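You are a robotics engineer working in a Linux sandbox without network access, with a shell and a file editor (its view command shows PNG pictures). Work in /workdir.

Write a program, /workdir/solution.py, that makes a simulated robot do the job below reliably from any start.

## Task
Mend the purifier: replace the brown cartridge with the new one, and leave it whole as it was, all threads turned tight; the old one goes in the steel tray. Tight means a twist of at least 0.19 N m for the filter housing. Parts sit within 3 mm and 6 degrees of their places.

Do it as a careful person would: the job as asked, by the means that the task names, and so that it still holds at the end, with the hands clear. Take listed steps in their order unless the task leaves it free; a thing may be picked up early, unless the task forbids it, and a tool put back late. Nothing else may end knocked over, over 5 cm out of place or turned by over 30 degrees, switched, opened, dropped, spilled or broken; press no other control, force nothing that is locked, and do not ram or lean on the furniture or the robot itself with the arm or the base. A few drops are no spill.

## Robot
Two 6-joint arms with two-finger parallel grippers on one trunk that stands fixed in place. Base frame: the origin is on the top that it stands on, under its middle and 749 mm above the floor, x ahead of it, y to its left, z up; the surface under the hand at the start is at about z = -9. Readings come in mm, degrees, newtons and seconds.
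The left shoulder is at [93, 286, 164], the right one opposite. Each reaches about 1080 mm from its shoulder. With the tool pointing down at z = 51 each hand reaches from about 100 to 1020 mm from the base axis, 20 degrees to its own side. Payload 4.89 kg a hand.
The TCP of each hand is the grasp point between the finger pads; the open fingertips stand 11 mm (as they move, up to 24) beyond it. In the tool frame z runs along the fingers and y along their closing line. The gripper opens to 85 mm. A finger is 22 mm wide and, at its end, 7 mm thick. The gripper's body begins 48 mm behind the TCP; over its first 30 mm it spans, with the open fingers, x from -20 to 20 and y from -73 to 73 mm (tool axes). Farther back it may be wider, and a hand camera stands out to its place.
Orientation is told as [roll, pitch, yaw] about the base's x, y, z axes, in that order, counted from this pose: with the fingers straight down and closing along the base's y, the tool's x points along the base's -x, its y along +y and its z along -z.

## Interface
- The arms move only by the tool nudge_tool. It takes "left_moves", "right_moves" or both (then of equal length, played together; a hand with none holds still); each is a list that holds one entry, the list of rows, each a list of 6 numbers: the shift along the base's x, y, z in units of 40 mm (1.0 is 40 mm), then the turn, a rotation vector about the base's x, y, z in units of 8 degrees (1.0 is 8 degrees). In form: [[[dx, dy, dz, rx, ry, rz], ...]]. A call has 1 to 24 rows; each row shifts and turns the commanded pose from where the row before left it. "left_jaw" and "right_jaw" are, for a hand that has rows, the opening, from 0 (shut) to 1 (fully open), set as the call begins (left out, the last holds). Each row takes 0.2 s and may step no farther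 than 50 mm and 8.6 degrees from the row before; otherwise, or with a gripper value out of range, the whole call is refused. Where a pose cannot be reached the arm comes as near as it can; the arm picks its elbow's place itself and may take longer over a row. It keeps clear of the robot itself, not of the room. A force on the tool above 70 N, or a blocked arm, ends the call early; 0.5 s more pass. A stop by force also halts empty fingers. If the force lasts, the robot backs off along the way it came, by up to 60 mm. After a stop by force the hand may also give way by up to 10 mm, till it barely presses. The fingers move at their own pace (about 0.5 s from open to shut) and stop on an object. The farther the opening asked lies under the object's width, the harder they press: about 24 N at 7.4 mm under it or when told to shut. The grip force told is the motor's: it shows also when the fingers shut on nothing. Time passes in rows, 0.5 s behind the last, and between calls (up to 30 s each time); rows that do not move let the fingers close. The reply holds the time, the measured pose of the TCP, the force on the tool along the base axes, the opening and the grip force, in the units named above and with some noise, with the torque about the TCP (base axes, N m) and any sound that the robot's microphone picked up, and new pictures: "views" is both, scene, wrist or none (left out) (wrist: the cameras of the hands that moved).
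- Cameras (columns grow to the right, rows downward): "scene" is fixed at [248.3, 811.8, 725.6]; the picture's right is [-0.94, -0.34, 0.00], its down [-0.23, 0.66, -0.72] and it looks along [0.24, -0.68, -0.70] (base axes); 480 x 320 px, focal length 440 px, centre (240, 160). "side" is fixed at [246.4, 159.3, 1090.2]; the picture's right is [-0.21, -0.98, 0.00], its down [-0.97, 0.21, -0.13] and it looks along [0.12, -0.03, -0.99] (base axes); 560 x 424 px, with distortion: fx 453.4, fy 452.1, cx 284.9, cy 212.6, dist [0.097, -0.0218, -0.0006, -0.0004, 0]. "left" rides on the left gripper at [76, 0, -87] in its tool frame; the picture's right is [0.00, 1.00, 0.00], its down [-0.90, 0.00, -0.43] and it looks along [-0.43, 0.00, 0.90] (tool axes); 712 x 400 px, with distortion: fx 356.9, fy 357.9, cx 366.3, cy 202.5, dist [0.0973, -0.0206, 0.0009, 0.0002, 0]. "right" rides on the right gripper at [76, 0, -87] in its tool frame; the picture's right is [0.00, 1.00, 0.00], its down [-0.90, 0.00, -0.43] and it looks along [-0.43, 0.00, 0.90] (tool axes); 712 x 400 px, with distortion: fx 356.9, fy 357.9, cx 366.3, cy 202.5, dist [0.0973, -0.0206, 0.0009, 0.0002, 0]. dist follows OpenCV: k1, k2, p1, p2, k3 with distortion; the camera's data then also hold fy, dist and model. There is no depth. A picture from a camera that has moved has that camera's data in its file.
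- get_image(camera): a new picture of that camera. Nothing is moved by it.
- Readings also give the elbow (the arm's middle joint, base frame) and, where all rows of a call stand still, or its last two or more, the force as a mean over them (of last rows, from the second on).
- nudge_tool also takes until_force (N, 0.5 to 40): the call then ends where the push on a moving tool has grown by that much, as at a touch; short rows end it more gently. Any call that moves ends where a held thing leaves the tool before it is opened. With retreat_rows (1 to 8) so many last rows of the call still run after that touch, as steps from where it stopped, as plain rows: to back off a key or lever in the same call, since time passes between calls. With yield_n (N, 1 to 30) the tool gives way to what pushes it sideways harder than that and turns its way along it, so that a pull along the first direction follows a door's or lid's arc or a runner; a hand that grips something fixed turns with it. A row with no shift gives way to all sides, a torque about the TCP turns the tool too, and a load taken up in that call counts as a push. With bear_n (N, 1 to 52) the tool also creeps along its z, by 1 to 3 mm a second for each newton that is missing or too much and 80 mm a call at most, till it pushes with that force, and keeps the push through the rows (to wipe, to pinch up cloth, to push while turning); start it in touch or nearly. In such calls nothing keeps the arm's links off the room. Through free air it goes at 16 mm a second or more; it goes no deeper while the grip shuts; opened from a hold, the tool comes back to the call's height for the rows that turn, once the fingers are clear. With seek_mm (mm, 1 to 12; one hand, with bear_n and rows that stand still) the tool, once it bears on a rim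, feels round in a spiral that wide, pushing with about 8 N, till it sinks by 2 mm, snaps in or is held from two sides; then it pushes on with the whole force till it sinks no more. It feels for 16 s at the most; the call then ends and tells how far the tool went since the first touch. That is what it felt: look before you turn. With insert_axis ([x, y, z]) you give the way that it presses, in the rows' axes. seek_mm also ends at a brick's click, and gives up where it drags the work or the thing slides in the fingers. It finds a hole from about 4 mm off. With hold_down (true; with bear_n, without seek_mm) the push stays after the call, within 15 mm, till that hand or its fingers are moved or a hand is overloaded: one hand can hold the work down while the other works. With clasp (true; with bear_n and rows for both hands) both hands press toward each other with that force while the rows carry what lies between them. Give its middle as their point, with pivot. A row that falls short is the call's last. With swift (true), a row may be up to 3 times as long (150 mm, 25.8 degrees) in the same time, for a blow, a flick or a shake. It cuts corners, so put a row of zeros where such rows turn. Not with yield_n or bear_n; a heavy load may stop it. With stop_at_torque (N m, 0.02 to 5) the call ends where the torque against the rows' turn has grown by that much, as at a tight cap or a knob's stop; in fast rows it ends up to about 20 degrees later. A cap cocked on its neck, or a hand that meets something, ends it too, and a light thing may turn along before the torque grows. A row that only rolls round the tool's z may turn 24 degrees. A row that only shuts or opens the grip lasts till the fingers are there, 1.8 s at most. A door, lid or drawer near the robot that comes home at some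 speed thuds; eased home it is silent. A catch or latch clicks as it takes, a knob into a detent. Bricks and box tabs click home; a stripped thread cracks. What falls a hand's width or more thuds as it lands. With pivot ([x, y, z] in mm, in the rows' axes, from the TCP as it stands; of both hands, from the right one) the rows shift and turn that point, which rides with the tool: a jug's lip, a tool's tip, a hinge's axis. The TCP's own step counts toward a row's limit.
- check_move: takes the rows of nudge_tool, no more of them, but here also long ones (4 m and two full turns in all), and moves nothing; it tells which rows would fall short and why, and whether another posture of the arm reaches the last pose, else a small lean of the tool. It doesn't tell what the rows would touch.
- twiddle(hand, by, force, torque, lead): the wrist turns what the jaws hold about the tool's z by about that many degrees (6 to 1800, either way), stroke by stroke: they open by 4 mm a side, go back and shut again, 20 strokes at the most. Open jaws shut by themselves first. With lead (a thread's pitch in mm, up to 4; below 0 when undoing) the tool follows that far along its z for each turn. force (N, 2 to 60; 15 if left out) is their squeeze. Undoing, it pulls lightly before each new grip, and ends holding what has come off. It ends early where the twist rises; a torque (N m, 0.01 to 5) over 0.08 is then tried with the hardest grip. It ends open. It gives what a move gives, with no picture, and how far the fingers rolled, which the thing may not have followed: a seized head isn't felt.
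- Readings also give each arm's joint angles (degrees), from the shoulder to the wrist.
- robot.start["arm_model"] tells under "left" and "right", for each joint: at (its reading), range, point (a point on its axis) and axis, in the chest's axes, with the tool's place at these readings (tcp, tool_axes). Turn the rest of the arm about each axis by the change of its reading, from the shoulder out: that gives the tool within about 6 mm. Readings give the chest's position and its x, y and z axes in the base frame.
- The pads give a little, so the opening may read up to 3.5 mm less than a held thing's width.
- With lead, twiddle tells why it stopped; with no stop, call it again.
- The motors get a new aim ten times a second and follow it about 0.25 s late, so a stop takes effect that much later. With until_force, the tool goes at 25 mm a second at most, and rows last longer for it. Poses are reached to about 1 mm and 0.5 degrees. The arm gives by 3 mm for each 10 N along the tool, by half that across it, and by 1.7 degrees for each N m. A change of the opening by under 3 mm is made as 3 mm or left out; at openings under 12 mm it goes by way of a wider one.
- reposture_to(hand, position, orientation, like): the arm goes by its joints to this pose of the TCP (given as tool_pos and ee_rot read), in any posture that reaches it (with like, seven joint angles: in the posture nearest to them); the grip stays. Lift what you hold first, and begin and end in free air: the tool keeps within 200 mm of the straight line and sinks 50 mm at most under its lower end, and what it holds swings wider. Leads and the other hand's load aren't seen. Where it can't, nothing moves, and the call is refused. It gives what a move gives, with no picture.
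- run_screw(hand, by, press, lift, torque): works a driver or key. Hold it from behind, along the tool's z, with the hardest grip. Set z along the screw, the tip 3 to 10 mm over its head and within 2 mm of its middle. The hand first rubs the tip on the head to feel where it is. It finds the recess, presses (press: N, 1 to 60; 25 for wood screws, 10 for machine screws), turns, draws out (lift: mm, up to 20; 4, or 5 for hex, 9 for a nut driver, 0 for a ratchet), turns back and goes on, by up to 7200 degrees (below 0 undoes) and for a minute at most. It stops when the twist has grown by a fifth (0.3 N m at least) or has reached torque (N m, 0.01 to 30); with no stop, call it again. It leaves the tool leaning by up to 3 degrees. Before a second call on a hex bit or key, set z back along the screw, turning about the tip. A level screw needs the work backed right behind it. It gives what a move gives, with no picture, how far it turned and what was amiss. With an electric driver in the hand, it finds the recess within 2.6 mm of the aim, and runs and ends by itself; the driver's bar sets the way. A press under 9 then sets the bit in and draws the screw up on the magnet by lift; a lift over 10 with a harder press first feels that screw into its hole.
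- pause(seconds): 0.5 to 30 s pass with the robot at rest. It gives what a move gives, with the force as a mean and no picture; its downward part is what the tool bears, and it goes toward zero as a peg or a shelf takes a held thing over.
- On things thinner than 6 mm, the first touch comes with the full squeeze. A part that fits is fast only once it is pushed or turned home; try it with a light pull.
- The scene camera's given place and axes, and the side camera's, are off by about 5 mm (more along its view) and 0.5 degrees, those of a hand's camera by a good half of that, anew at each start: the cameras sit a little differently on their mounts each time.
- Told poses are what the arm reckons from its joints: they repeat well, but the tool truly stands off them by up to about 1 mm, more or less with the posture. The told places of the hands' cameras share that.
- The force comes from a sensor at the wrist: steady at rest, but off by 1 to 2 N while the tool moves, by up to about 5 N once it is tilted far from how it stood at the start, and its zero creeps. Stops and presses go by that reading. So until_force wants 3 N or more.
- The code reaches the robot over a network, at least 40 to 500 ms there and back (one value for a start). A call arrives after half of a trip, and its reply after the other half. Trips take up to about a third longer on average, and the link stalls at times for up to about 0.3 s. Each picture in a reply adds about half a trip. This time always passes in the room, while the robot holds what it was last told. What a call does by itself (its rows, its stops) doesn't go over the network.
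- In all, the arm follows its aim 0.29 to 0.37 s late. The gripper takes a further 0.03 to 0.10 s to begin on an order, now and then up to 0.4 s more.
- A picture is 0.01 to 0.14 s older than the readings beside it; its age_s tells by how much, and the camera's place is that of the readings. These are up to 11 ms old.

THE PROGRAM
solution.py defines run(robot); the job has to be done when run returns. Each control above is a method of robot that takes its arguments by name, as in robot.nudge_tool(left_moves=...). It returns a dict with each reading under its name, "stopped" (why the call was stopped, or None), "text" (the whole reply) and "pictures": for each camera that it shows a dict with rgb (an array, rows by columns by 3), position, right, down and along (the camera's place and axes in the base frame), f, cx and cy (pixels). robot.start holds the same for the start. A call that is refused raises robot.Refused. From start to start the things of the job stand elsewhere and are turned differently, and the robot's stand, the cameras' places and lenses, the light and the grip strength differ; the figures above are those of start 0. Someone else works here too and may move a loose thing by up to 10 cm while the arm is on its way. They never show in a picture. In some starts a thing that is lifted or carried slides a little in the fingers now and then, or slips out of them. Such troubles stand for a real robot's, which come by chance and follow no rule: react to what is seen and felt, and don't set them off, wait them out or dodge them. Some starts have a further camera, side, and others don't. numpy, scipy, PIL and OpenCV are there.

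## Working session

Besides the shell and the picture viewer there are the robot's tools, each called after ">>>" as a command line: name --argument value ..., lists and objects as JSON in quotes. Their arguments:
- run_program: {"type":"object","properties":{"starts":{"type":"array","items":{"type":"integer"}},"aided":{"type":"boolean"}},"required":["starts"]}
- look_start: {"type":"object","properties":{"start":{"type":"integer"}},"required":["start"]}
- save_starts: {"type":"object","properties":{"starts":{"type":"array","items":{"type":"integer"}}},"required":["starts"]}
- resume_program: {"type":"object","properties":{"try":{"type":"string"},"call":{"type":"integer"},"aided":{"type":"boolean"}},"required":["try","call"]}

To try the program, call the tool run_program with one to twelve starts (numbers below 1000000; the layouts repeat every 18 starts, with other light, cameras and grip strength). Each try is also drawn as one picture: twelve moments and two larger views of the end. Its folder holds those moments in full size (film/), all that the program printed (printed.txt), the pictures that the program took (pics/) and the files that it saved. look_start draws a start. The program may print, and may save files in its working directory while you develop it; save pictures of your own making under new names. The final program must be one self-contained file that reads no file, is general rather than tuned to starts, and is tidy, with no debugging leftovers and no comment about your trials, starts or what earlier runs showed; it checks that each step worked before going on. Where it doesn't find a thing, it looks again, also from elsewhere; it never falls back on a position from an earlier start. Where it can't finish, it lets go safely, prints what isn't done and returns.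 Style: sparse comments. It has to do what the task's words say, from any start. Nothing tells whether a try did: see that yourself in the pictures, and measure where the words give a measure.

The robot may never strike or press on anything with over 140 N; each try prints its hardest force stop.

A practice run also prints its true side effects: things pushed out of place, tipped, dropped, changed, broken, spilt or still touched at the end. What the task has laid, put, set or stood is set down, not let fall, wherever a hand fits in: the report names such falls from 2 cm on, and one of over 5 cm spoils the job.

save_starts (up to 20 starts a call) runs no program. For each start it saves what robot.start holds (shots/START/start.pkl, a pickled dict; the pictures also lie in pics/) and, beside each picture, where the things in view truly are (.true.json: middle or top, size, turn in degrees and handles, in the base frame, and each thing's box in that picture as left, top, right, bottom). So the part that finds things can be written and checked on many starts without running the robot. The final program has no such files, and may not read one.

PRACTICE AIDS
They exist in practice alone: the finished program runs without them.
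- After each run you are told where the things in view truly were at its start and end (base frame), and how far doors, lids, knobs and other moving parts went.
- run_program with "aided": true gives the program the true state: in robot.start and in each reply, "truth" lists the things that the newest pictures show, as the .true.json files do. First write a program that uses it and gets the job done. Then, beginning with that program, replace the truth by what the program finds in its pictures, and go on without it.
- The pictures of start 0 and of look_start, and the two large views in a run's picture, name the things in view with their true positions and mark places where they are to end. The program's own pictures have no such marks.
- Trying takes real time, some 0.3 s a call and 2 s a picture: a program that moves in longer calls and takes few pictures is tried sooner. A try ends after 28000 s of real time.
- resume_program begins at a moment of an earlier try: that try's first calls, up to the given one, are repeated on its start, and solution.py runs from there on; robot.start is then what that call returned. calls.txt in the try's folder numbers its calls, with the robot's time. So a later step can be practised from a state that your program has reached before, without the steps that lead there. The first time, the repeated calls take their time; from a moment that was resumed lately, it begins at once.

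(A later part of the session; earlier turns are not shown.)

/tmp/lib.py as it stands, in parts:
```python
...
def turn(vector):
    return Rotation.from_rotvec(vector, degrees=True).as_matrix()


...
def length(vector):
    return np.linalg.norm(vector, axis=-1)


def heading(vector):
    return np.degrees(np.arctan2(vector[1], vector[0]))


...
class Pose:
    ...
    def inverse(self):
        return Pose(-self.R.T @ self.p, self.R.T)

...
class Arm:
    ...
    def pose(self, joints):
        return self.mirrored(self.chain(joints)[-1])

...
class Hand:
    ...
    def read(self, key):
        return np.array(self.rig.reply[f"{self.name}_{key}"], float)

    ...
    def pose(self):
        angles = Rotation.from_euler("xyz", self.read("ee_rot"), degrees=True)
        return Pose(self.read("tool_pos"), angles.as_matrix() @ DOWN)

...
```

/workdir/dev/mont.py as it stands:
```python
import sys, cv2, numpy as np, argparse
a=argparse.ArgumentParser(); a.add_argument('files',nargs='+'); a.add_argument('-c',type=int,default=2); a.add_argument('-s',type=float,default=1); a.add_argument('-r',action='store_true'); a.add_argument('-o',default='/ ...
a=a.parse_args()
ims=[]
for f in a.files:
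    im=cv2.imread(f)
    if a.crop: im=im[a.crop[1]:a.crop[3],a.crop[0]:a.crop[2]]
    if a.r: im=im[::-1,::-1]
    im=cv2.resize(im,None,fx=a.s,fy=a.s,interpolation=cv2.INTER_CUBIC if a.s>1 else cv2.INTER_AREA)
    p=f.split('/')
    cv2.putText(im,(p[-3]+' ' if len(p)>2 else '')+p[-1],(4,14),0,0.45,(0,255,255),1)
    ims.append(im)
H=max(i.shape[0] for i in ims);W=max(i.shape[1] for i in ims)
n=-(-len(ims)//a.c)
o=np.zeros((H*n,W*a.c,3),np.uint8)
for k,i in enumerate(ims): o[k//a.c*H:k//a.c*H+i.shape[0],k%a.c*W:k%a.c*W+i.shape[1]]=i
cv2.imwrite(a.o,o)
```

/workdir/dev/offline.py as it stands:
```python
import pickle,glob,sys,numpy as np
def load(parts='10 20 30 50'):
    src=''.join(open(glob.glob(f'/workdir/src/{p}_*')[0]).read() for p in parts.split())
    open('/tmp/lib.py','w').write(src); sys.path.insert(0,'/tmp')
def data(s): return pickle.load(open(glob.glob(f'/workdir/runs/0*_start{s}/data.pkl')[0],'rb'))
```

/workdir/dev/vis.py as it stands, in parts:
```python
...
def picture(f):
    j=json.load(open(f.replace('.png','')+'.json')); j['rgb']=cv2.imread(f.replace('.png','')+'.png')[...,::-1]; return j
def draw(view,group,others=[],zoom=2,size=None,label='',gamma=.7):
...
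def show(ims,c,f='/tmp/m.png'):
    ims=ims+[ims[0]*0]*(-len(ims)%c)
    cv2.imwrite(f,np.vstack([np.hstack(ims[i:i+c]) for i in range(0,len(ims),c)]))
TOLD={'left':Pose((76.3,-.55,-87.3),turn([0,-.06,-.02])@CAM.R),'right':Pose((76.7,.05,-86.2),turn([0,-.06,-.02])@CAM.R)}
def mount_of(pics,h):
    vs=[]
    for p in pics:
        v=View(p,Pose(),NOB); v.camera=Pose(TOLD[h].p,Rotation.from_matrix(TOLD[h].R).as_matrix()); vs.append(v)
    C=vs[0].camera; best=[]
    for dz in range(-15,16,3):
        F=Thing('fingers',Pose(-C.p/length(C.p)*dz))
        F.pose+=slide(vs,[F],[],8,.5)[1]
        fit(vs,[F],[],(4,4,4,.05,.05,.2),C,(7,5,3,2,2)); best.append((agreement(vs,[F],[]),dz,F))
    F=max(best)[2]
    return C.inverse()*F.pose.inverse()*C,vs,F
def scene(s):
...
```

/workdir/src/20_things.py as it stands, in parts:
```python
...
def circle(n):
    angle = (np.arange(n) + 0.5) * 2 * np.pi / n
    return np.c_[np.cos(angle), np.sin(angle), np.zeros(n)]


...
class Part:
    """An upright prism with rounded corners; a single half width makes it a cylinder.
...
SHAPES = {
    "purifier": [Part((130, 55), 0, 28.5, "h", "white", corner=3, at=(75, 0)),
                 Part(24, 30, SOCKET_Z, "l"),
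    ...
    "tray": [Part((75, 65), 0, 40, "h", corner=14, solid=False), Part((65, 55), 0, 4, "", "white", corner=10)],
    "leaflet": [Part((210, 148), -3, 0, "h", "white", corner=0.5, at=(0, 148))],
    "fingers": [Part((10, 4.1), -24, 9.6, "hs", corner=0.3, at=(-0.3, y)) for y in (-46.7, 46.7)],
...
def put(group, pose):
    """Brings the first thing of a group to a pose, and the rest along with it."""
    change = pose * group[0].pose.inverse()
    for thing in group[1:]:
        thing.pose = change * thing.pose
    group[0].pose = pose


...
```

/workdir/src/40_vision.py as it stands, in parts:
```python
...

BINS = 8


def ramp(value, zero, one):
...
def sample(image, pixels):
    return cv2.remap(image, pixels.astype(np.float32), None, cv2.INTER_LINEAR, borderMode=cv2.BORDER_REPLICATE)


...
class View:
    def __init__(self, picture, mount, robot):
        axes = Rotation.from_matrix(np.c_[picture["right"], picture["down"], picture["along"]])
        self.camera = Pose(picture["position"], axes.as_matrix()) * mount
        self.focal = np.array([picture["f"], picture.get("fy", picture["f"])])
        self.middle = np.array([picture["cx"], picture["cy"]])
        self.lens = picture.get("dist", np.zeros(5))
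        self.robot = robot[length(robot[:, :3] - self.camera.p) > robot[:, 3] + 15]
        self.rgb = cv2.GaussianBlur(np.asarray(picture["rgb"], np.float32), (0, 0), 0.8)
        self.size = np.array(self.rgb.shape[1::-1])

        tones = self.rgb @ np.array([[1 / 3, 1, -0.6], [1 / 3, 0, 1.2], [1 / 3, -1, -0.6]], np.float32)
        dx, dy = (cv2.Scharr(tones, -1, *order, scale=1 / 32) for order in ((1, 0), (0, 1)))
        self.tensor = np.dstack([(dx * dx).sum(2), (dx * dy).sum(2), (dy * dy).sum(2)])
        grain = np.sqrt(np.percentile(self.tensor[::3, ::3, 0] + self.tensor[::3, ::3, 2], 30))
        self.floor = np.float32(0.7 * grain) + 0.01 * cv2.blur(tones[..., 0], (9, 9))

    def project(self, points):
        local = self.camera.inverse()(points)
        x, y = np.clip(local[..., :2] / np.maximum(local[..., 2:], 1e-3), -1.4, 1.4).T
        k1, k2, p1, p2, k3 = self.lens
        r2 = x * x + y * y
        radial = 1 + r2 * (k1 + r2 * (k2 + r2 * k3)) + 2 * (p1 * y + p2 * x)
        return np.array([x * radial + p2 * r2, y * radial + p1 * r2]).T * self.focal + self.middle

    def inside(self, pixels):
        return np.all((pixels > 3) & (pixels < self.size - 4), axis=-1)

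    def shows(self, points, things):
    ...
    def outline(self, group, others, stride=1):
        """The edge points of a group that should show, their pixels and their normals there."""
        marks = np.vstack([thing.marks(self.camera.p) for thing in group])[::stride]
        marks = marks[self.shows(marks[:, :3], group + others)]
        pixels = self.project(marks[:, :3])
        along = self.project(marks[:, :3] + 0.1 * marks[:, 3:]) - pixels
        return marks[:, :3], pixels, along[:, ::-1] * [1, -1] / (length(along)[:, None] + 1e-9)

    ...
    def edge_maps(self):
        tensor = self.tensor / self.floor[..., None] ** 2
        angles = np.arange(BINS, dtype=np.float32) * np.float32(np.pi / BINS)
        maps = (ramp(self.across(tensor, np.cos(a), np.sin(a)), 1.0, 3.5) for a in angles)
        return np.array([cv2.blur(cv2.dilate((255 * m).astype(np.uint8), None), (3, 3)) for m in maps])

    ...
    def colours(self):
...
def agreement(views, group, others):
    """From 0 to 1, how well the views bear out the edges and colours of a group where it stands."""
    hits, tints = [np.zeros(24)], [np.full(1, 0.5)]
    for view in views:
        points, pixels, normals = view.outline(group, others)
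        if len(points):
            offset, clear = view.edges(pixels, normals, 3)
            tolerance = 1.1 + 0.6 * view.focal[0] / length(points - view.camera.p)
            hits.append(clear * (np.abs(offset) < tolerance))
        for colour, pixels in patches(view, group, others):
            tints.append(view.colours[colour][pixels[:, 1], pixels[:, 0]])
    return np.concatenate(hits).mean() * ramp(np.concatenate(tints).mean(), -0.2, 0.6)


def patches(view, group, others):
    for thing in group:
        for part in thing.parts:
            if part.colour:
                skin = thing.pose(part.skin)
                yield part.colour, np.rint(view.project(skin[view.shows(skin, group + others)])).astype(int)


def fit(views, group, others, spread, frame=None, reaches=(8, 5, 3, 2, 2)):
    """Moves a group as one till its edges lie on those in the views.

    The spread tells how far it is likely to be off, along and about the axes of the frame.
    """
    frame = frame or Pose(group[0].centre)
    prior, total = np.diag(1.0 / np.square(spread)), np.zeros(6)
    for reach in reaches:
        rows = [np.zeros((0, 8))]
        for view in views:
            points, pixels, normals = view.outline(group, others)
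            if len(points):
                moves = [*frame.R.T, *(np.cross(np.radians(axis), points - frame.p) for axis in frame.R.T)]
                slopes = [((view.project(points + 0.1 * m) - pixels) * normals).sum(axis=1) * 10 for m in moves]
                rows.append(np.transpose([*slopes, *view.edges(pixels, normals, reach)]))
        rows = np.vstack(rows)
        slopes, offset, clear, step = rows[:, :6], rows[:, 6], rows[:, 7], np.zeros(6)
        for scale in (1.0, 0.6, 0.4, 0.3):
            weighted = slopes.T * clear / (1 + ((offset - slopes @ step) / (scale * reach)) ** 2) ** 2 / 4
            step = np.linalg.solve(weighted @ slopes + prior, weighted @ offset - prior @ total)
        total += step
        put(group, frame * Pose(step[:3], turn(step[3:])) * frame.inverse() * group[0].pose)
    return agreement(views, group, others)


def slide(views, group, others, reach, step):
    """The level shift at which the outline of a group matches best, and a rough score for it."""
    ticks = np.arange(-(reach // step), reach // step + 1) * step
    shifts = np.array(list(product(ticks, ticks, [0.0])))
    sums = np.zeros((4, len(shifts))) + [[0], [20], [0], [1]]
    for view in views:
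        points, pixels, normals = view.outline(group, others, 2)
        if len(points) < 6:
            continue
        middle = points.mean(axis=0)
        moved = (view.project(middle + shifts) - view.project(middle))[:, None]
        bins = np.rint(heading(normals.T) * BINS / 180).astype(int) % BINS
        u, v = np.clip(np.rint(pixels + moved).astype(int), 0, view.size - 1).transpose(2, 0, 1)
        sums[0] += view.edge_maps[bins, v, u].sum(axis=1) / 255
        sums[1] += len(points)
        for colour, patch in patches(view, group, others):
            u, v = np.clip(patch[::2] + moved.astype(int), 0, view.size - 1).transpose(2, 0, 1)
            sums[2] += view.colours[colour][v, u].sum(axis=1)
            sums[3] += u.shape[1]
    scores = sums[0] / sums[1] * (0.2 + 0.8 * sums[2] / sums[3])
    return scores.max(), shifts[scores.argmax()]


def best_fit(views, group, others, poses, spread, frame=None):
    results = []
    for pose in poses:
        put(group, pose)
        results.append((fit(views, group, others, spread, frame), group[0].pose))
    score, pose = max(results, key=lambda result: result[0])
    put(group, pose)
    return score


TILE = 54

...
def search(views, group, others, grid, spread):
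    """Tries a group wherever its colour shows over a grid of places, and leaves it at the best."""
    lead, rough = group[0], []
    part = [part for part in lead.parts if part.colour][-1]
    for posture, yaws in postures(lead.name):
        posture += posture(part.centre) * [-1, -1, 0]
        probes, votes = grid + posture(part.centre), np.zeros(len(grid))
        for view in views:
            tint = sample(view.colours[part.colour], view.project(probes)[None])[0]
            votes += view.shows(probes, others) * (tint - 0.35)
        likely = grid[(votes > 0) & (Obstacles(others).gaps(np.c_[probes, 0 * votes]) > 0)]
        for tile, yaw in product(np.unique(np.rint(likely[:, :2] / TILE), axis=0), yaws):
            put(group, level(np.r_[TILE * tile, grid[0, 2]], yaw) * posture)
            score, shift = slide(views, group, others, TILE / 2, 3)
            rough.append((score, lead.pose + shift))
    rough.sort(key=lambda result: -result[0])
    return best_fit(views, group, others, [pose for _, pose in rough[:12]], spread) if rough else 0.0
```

View /tmp/m.png

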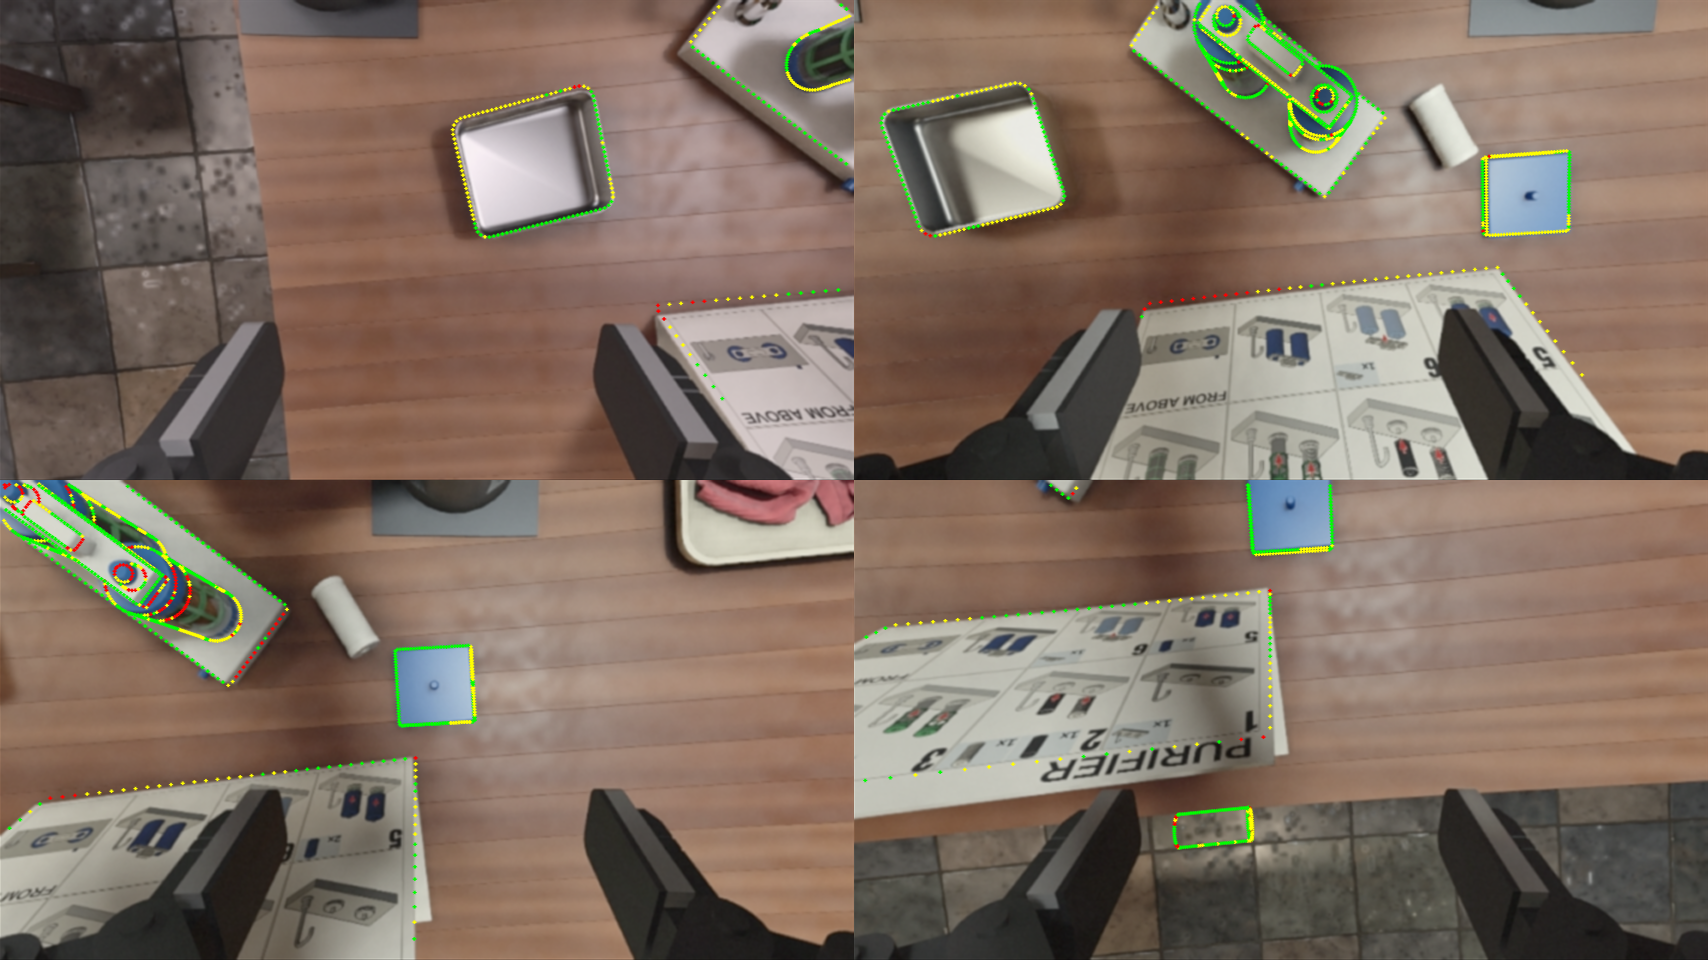

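```bash
cd /workdir && python3 - <<'E'
f='src/40_vision.py'; s=open(f).read()
a=s.index('def slide('); b=s.index('def best_fit')
s=s[:a]+'''def slide(views, group, others, reach, step):
    """The level shift at which a group matches best, and a rough score for it."""
    ticks = np.arange(-(reach // step), reach // step + 1) * step
    shifts = np.array(list(product(ticks, ticks)), np.float32)
    edges, tints = [np.zeros((30, len(shifts)), np.uint8)], [np.full((1, len(shifts)), 128, np.uint8)]
    for view in views:
        points, _, normals = view.outline(group, others, 2)
        if len(points) > 5:
            bins = np.rint(heading(normals.T) * BINS / 180).astype(int) % BINS
            edges.append(view.edge_maps.take(view.swept(points, shifts) + bins[:, None] * view.size.prod()))
            for colour, skin in patches(view, group, others):
                tints.append(255 * view.colours[colour].take(view.swept(skin[::3], shifts)))
    scores = np.vstack(edges).mean(axis=0) * (50 + np.vstack(tints).mean(axis=0))
    return scores.max(), np.r_[shifts[scores.argmax()], 0]


'''+s[b:]
s=s.replace('''    def inside(self, pixels):''','''    def swept(self, points, shifts):
        """The flat pixel index of each point at each level shift."""
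        pixels = self.project(points)
        slopes = np.dstack([self.project(points + axis) - pixels for axis in np.eye(3)[:2]])
        u, v = (np.clip(slopes[:, i] @ shifts.T + pixels[:, i:i + 1] + 0.5, 0, self.size[i] - 1).astype(int)
                for i in (0, 1))
        return v * self.size[0] + u

    def inside(self, pixels):''')
s=s.replace('''                yield part.colour, np.rint(view.project(skin[view.shows(skin, group + others)])).astype(int)''','''                yield part.colour, skin[view.shows(skin, group + others)]''')
s=s.replace('''        for colour, pixels in patches(view, group, others):
            tints.append(view.colours[colour][pixels[:, 1], pixels[:, 0]])''','''        tints += [view.at(view.colours[colour], skin) for colour, skin in patches(view, group, others)]''')
s=s.replace('''    def swept(''','''    def at(self, image, points):
        u, v = np.clip(np.rint(self.project(points)), 0, self.size - 1).astype(int).T
        return image[v, u]

    def swept(''')
s=s.replace('TILE = 54','TILE = 96').replace('TILE / 2, 3)','TILE / 2, 4)')
s=s.replace('''        probes, votes = grid + posture(part.centre), np.zeros(len(grid))
        for view in views:
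            tint = sample(view.colours[part.colour], view.project(probes)[None])[0]
            votes += view.shows(probes, others) * (tint - 0.35)
''','''        probes = grid + posture(part.centre)
        votes = sum(v.shows(probes, others) * (v.at(v.colours[part.colour], probes) - 0.35) for v in views)
''')
s=s.replace('62.5','60').replace('rough[:12]','rough[:20]')
s+='''

def table_top(views, things, height):
    """Grid points on the table, and those of them round which only bare wood shows."""
    grid = np.array(list(product(range(60, 760, 10), range(-560, 760, 10), [height])))
    wood = np.zeros(len(grid), bool)
    for view in views:
        shown = view.shows(grid, things)
        r, g, b = np.log(view.at(cv2.blur(view.rgb, (5, 5)), grid[shown]) + 6).T
        tones = np.c_[r - b, r - g, g]
        usual = np.median(tones[r - b >= np.median(r - b)], axis=0)
        wood[shown] |= np.all(np.abs(tones - usual) < [0.05 + 0.3 * usual[0], 0.05 + 0.25 * abs(usual[1]), 0.8], axis=1)
    wood = wood.reshape(len(np.unique(grid[:, 0])), -1).astype(np.uint8)
    wood = cv2.morphologyEx(wood, cv2.MORPH_CLOSE, np.ones((3, 3)))
    margin = 10 * cv2.distanceTransform(np.pad(wood, 1), cv2.DIST_L2, 5)[1:-1, 1:-1]
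    top = cv2.fillConvexPoly(0 * wood, cv2.convexHull(cv2.findNonZero(np.uint8(margin > 25))), 1)
    return grid[top.ravel() > 0], grid[margin.ravel() > 45]
'''
open(f,'w').write(s)
f='src/20_things.py'; s=open(f).read()
s=s.replace('Part((210, 148), -3, 0, "h", "white", corner=0.5, at=(0, 148))','Part((210, 152), -3, 0, "h", "white", corner=0.5, at=(0, 152))')
open(f,'w').write(s)
E
cd dev; sed -i 's/62.5/60/' vis.py; cat > t_s.py <<'E'
from vis import *
import time,sys
ims=[]
for s in map(int,sys.argv[2:]):
    d,th,al=scene(s); vs=[v for v in al if v.tag=='survey']; tr={k:(t.centre,t.pose) for k,t in th.items()}; z=th['purifier'].pose.p[2]+float(sys.argv[1]); known=[]; out=''
    for k in ('purifier','leaflet','stand','tray','new'):
        t=time.time(); grid,bare=table_top(vs,known,z)
        g=[th[n] for n in (('purifier','housing','bar') if k=='purifier' else (k,))]
        a=search(vs,g,known,grid,(5,5,8 if k=='purifier' else .3,.02,.02,4)); known+=g
        if k=='purifier': fit([v for v in al if v.tag=='cal'][:3],g,[],(5,5,5,.02,.02,3)); z=th[k].pose.p[2]; out+='dz %+.1f '%(z-tr[k][1].p[2])
        out+='%s %.2f e%.1f %.0fs | '%(k[:4],a,length(th[k].centre-tr[k][0]),time.time()-t)
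    print(s,out,flush=True)
    grid,bare=table_top(vs,known,z); im=np.zeros((190,340,3),np.uint8); P=lambda p:(int(190-p[1]/4),int(190-p[0]/4))
    for p in grid: cv2.circle(im,P(p),1,(90,90,90),-1)
    for p in bare: cv2.circle(im,P(p),1,(0,160,0),-1)
    for t in known:
        for part in t.parts: cv2.polylines(im,[cv2.convexHull(np.array([P(p) for p in t.pose(part.corners)]))],True,(255,255,255))
    cv2.putText(im,str(s),(3,14),0,.5,(0,255,255),1); cv2.imwrite(f'/tmp/top{s}.png',im)
    if len(sys.argv)==3: show([draw(v,known,zoom=1.2) for v in vs],2)
E
export OMP_NUM_THREADS=1 OPENBLAS_NUM_THREADS=1; (python3 t_s.py 8 18 19 20 21 22 23 24 25 26 > /tmp/a.txt 2>&1 &  sleep 2; python3 t_s.py -8 27 28 29 30 31 32 33 34 35 > /tmp/b.txt 2>&1; wait); cat /tmp/a.txt /tmp/b.txt; python3 mont.py /tmp/top??.png -c 5
```

```text
18 dz +0.9 puri 0.89 e1.1 34s | leaf 0.75 e3.0 11s | stan 0.86 e2.9 1s | tray 0.70 e3.5 8s | new 0.92 e2.3 7s | 
19 dz +0.2 puri 0.78 e0.7 25s | leaf 0.82 e1.5 11s | stan 0.76 e1.0 1s | tray 0.81 e1.5 8s | new 0.75 e1.9 7s | 
20 dz +0.8 puri 0.86 e1.2 26s | leaf 0.76 e2.9 11s | stan 0.78 e2.1 1s | tray 0.66 e4.7 8s | new 0.93 e1.5 7s | 
21 dz +0.7 puri 0.85 e1.3 38s | leaf 0.66 e1.3 10s | stan 0.83 e1.6 1s | tray 0.67 e1.2 7s | new 0.85 e0.9 6s | 
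22 dz +1.4 puri 0.83 e1.5 25s | leaf 0.61 e2.6 10s | stan 0.92 e2.5 1s | tray 0.62 e4.0 8s | new 0.83 e4.1 7s | 
23 dz +0.2 puri 0.84 e0.4 18s | leaf 0.65 e2.7 11s | stan 0.79 e1.9 1s | tray 0.83 e2.1 7s | new 0.92 e1.6 6s | 
24 dz +0.2 puri 0.88 e0.8 26s | leaf 0.79 e3.8 9s | stan 0.92 e1.8 1s | tray 0.76 e3.4 7s | new 0.87 e2.5 6s | 
25 dz -0.7 puri 0.75 e0.9 16s | leaf 0.71 e3.9 9s | stan 0.78 e3.6 1s | tray 0.56 e2.7 6s | new 0.68 e285.0 5s | 
26 dz +0.6 puri 0.84 e0.8 26s | leaf 0.77 e0.9 10s | stan 0.94 e1.9 1s | tray 0.77 e1.3 7s | new 0.85 e2.2 6s | 
27 dz +2.4 puri 0.75 e2.7 27s | leaf 0.50 e4.7 10s | stan 0.68 e4.9 1s | tray 0.78 e6.2 7s | new 0.71 e5.9 6s | 
28 dz +0.2 puri 0.84 e0.8 33s | leaf 0.70 e2.7 11s | stan 0.68 e2.7 1s | tray 0.70 e1.4 8s | new 0.89 e1.0 7s | 
29 dz +0.9 puri 0.84 e1.0 27s | leaf 0.72 e1.5 11s | stan 0.89 e2.7 1s | tray 0.75 e1.8 8s | new 0.81 e2.3 7s | 
30 dz -0.0 puri 0.84 e0.3 18s | leaf 0.57 e4.0 11s | stan 0.70 e2.7 1s | tray 0.63 e2.5 8s | new 0.93 e2.8 6s | 
31 dz +0.4 puri 0.88 e0.9 37s | leaf 0.78 e2.5 10s | stan 0.84 e2.5 1s | tray 0.69 e1.0 9s | new 0.93 e2.9 7s | 
32 dz -0.2 puri 0.81 e0.5 31s | leaf 0.67 e3.7 11s | stan 0.86 e1.9 1s | tray 0.76 e0.6 8s | new 0.84 e1.2 6s | 
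33 dz +0.9 puri 0.74 e0.9 22s | leaf 0.57 e2.1 11s | stan 0.73 e1.0 1s | tray 0.76 e1.9 8s | new 0.90 e0.4 7s | 
34 dz +0.9 puri 0.87 e1.4 24s | leaf 0.84 e1.2 9s | stan 0.77 e2.0 1s | tray 0.65 e1.5 7s | new 0.91 e1.4 6s | 
35 dz -0.2 puri 0.85 e0.3 21s | leaf 0.62 e2.7 9s | stan 0.91 e0.8 1s | tray 0.63 e1.9 6s | new 0.80 e1.3 5s | 
```

View /tmp/m.png

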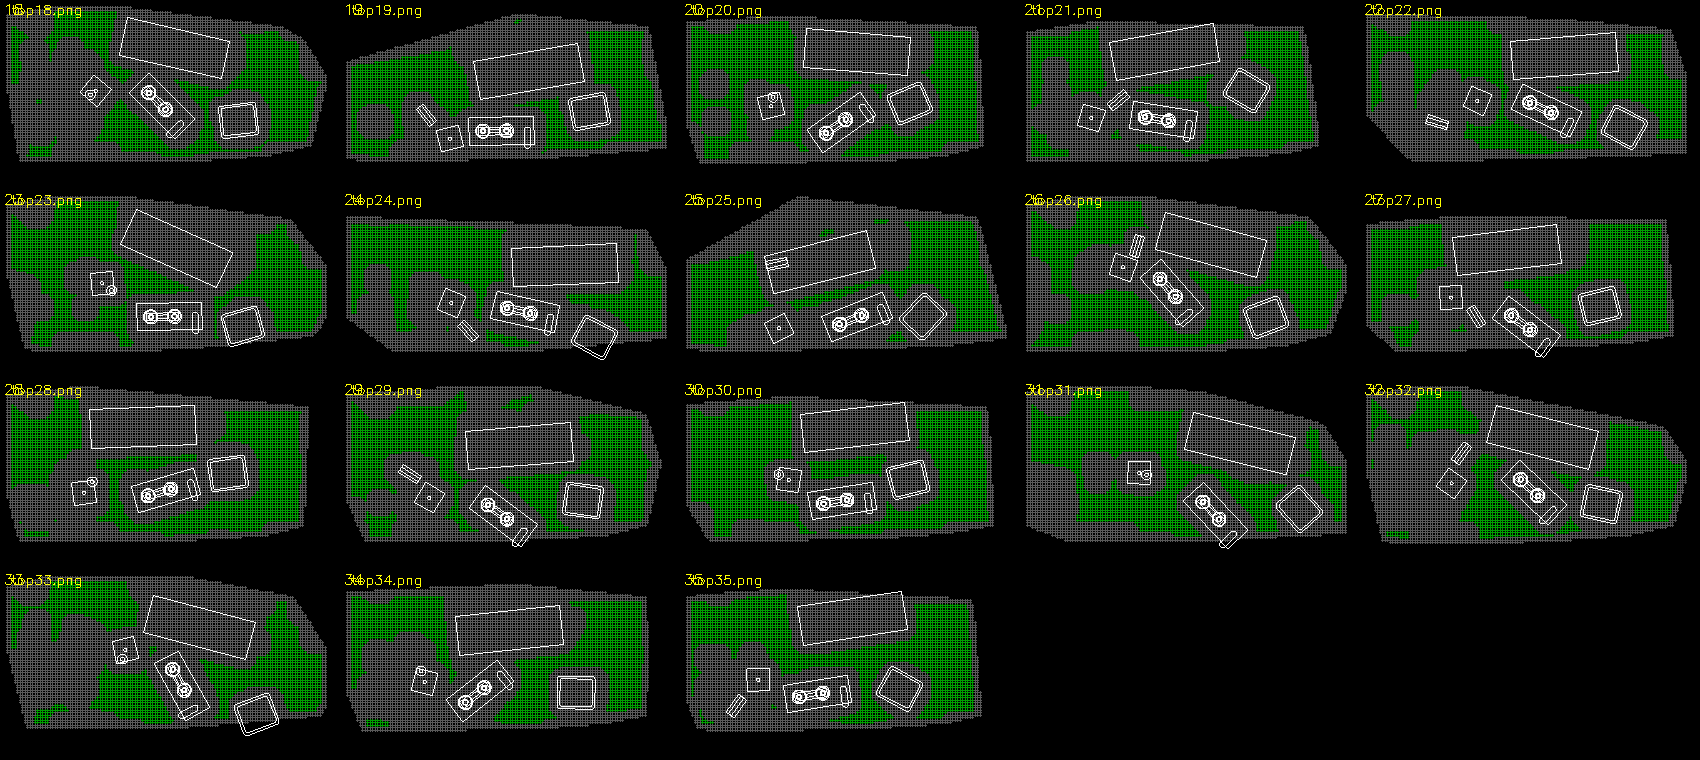

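```bash
cd /workdir && python3 - <<'E'
f='src/40_vision.py'; s=open(f).read()
a=s.index('def fit('); b=s.index('def slide(')
s=s[:a]+'''def fit(views, group, others, spread, frame=None, askew=0.0):
    """Moves a group as one till its edges lie on those in the views, and tells how well they agree.

    The spread is how far it is likely to be off, along and about the axes of the frame. A camera
    that may sit askew by so many degrees is set right as well.
    """
    frame = frame or Pose(group[0].centre)
    prior, total = np.diag(1 / (np.square([*spread, askew, askew, askew]) + 1e-8)), np.zeros(9)
    for reach in (8, 5, 3, 2, 2):
        rows = [np.zeros((0, 11))]
        for view in views:
            points, pixels, normals = view.outline(group, others)
            if len(points):
                moves = [*frame.R.T] + [np.cross(np.radians(axis), points - pivot.p)
                                        for pivot in (frame, view.camera * TIPS) for axis in pivot.R.T]
                slopes = [((view.project(points + 0.1 * m) - pixels) * normals).sum(axis=1) * 10 for m in moves]
                rows.append(np.transpose([*slopes, *view.edges(pixels, normals, reach)]))
        rows = np.vstack(rows)
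        slopes, offset, clear, step = rows[:, :9], rows[:, 9], rows[:, 10], np.zeros(9)
        for scale in (1.0, 0.6, 0.4, 0.3):
            weighted = slopes.T * clear / (1 + ((offset - slopes @ step) / (scale * (reach + 1))) ** 2) ** 2 / 4
            step = np.linalg.solve(weighted @ slopes + prior, weighted @ offset - prior @ total)
        total += step
        put(group, frame * Pose(step[:3], turn(step[3:6])) * frame.inverse() * group[0].pose)
        for view in views:
            view.remount(view.mount * TIPS * Pose(R=turn(-step[6:])) * TIPS.inverse())
    return agreement(views, group, others)


'''+s[b:]
s=s.replace('BINS = 8\n','BINS = 8\nTIPS = Pose((0, 27, 120))  # the middle between the open fingertips, in a hand camera\'s frame\n')
s=s.replace('''        self.camera = Pose(picture["position"], axes.as_matrix()) * mount
''','''        self.told = Pose(picture["position"], axes.as_matrix())
        self.remount(mount)
''')
s=s.replace('''    def project(self''','''    def remount(self, mount):
        self.mount, self.camera = mount, self.told * mount
        self.inverse = self.camera.inverse()

    def project(self''').replace('self.camera.inverse()(points)','self.inverse(points)')
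a=s.index('def table_top(')
s=s[:a]+'''def table_top(views, things, height):
    """Grid points on the table, and those of them round which only bare wood shows."""
    xs, ys = range(60, 760, 10), range(-560, 760, 10)
    grid, wood = np.array(list(product(xs, ys, [height]))), np.zeros((len(xs), len(ys)), np.uint8)
    for view in views:
        shown = cv2.erode(np.uint8(view.shows(grid, things)).reshape(wood.shape), None)
        r, g, b = np.log(view.at(cv2.blur(view.rgb, (5, 5)), grid) + 6).T
        tones = np.c_[r - g, r - b, g]
        off = tones - np.median(tones[shown.ravel() > 0], axis=0)
        steep = np.sqrt(view.at(cv2.dilate(view.tensor[..., ::2].sum(axis=2), np.ones((7, 7))), grid)) / np.exp(g)
        odd = (off[:, 0] > 0.3) | (r - b < 0) | (np.abs(off[:, 2]) > 0.9) | (steep > 0.12)
        wood |= shown & ~cv2.dilate(shown & odd.reshape(wood.shape), np.ones((5, 5)))
    margin = 10 * cv2.distanceTransform(np.pad(wood, 1), cv2.DIST_L2, 5)[1:-1, 1:-1]
    top = cv2.fillConvexPoly(0 * wood, cv2.convexHull(cv2.findNonZero(np.uint8(margin > 25))), 1)
    return grid[cv2.dilate(top, np.ones((5, 5))).ravel() > 0], grid[margin.ravel() > 25]
'''
open(f,'w').write(s)
f='src/20_things.py'; s=open(f).read()
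s=s.replace('corner=0.5, at=(0, 152))],','corner=0.5, at=(0, 152)),\n                Part((205, 75), -120, -3, corner=0.5, at=(0, 80)), Part((205, 40), -55, -3, corner=0.5, at=(0, 195))],')
open(f,'w').write(s)
f='dev/vis.py'; s=open(f).read()
s=s.replace("v.camera=Pose(TOLD[h].p,Rotation.from_matrix(TOLD[h].R).as_matrix());","v.told=Pose(TOLD[h].p,Rotation.from_matrix(TOLD[h].R).as_matrix()); v.remount(Pose());").replace(",C,(7,5,3,2,2))",",C)")
open(f,'w').write(s)
f='dev/t_s.py'; s=open(f).read()
s=s.replace("fit([v for v in al if v.tag=='cal'][:3],g,[],(5,5,5,.02,.02,3));","fit(vs[1:]+[v for v in al if v.tag=='cal'][1:],g,[],(5,5,5,0,0,3),askew=.4); fit(vs[:1],g,[],[0]*6,askew=.2);")
open(f,'w').write(s)
E
cd dev; export OMP_NUM_THREADS=1 OPENBLAS_NUM_THREADS=1; (python3 t_s.py -8 18 19 20 21 22 23 24 25 26 > /tmp/a.txt 2>&1 &  sleep 2; python3 t_s.py 8 27 28 29 30 31 32 33 34 35 > /tmp/b.txt 2>&1; wait); cat /tmp/a.txt /tmp/b.txt; python3 mont.py /tmp/top??.png -c 5
```

```text
18 dz +1.0 puri 0.89 e1.1 31s | leaf 0.78 e1.3 9s | stan 0.87 e1.2 1s | tray 0.64 e1.1 6s | new 0.92 e0.8 5s | 
19 dz -0.0 puri 0.78 e0.7 22s | leaf 0.76 e1.5 8s | stan 0.83 e0.9 1s | tray 0.79 e0.8 6s | new 0.78 e1.7 5s | 
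20 dz +1.4 puri 0.86 e1.7 21s | leaf 0.81 e2.5 10s | stan 0.78 e2.5 1s | tray 0.61 e3.4 7s | new 0.93 e1.9 6s | 
21 dz +0.8 puri 0.85 e1.5 33s | leaf 0.74 e0.9 9s | stan 0.80 e1.9 1s | tray 0.69 e2.9 7s | new 0.84 e1.8 6s | 
22 dz +1.1 puri 0.84 e1.1 24s | leaf 0.79 e1.1 10s | stan 0.89 e1.2 1s | tray 0.72 e1.6 7s | new 0.87 e1.7 6s | 
23 dz +0.3 puri 0.84 e0.5 18s | leaf 0.62 e2.4 10s | stan 0.81 e0.7 1s | tray 0.76 e0.5 7s | new 0.93 e1.3 6s | 
24 dz +0.9 puri 0.88 e1.1 30s | leaf 0.81 e3.4 11s | stan 0.91 e1.4 1s | tray 0.80 e1.9 6s | new 0.86 e1.1 6s | 
25 dz +0.1 puri 0.75 e0.4 17s | leaf 0.65 e1.5 9s | stan 0.85 e0.4 1s | tray 0.61 e371.7 6s | new 0.77 e1.3 5s | 
26 dz +1.0 puri 0.84 e1.1 23s | leaf 0.74 e1.8 11s | stan 0.94 e1.7 1s | tray 0.80 e1.6 8s | new 0.84 e2.2 6s | 
27 dz +3.0 puri 0.75 e3.1 24s | leaf 0.78 e3.5 8s | stan 0.77 e3.4 1s | tray 0.69 e2.9 5s | new 0.79 e3.2 4s | 
28 dz +0.5 puri 0.84 e0.7 24s | leaf 0.71 e2.3 9s | stan 0.70 e1.3 1s | tray 0.70 e1.3 7s | new 0.90 e0.7 6s | 
29 dz +0.3 puri 0.84 e0.4 28s | leaf 0.77 e1.7 10s | stan 0.89 e0.9 1s | tray 0.84 e0.8 7s | new 0.85 e0.3 6s | 
30 dz +0.1 puri 0.84 e0.2 21s | leaf 0.78 e0.3 9s | stan 0.73 e0.8 1s | tray 0.73 e0.3 7s | new 0.93 e0.8 5s | 
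31 dz -0.1 puri 0.88 e0.6 31s | leaf 0.81 e1.6 10s | stan 0.80 e0.6 1s | tray 0.77 e1.1 7s | new 0.95 e1.1 6s | 
32 dz +0.4 puri 0.82 e0.7 30s | leaf 0.77 e2.6 10s | stan 0.88 e0.5 1s | tray 0.88 e0.6 7s | new 0.84 e1.7 7s | 
33 dz +1.0 puri 0.75 e1.0 23s | leaf 0.76 e1.2 10s | stan 0.74 e1.1 1s | tray 0.76 e1.6 7s | new 0.90 e0.9 6s | 
34 dz +0.4 puri 0.87 e0.9 25s | leaf 0.83 e0.6 9s | stan 0.77 e1.1 1s | tray 0.76 e1.3 6s | new 0.90 e1.1 6s | 
35 dz +0.5 puri 0.86 e0.7 23s | leaf 0.77 e1.6 9s | stan 0.93 e1.3 1s | tray 0.65 e0.9 6s | new 0.80 e3.1 5s | 
```

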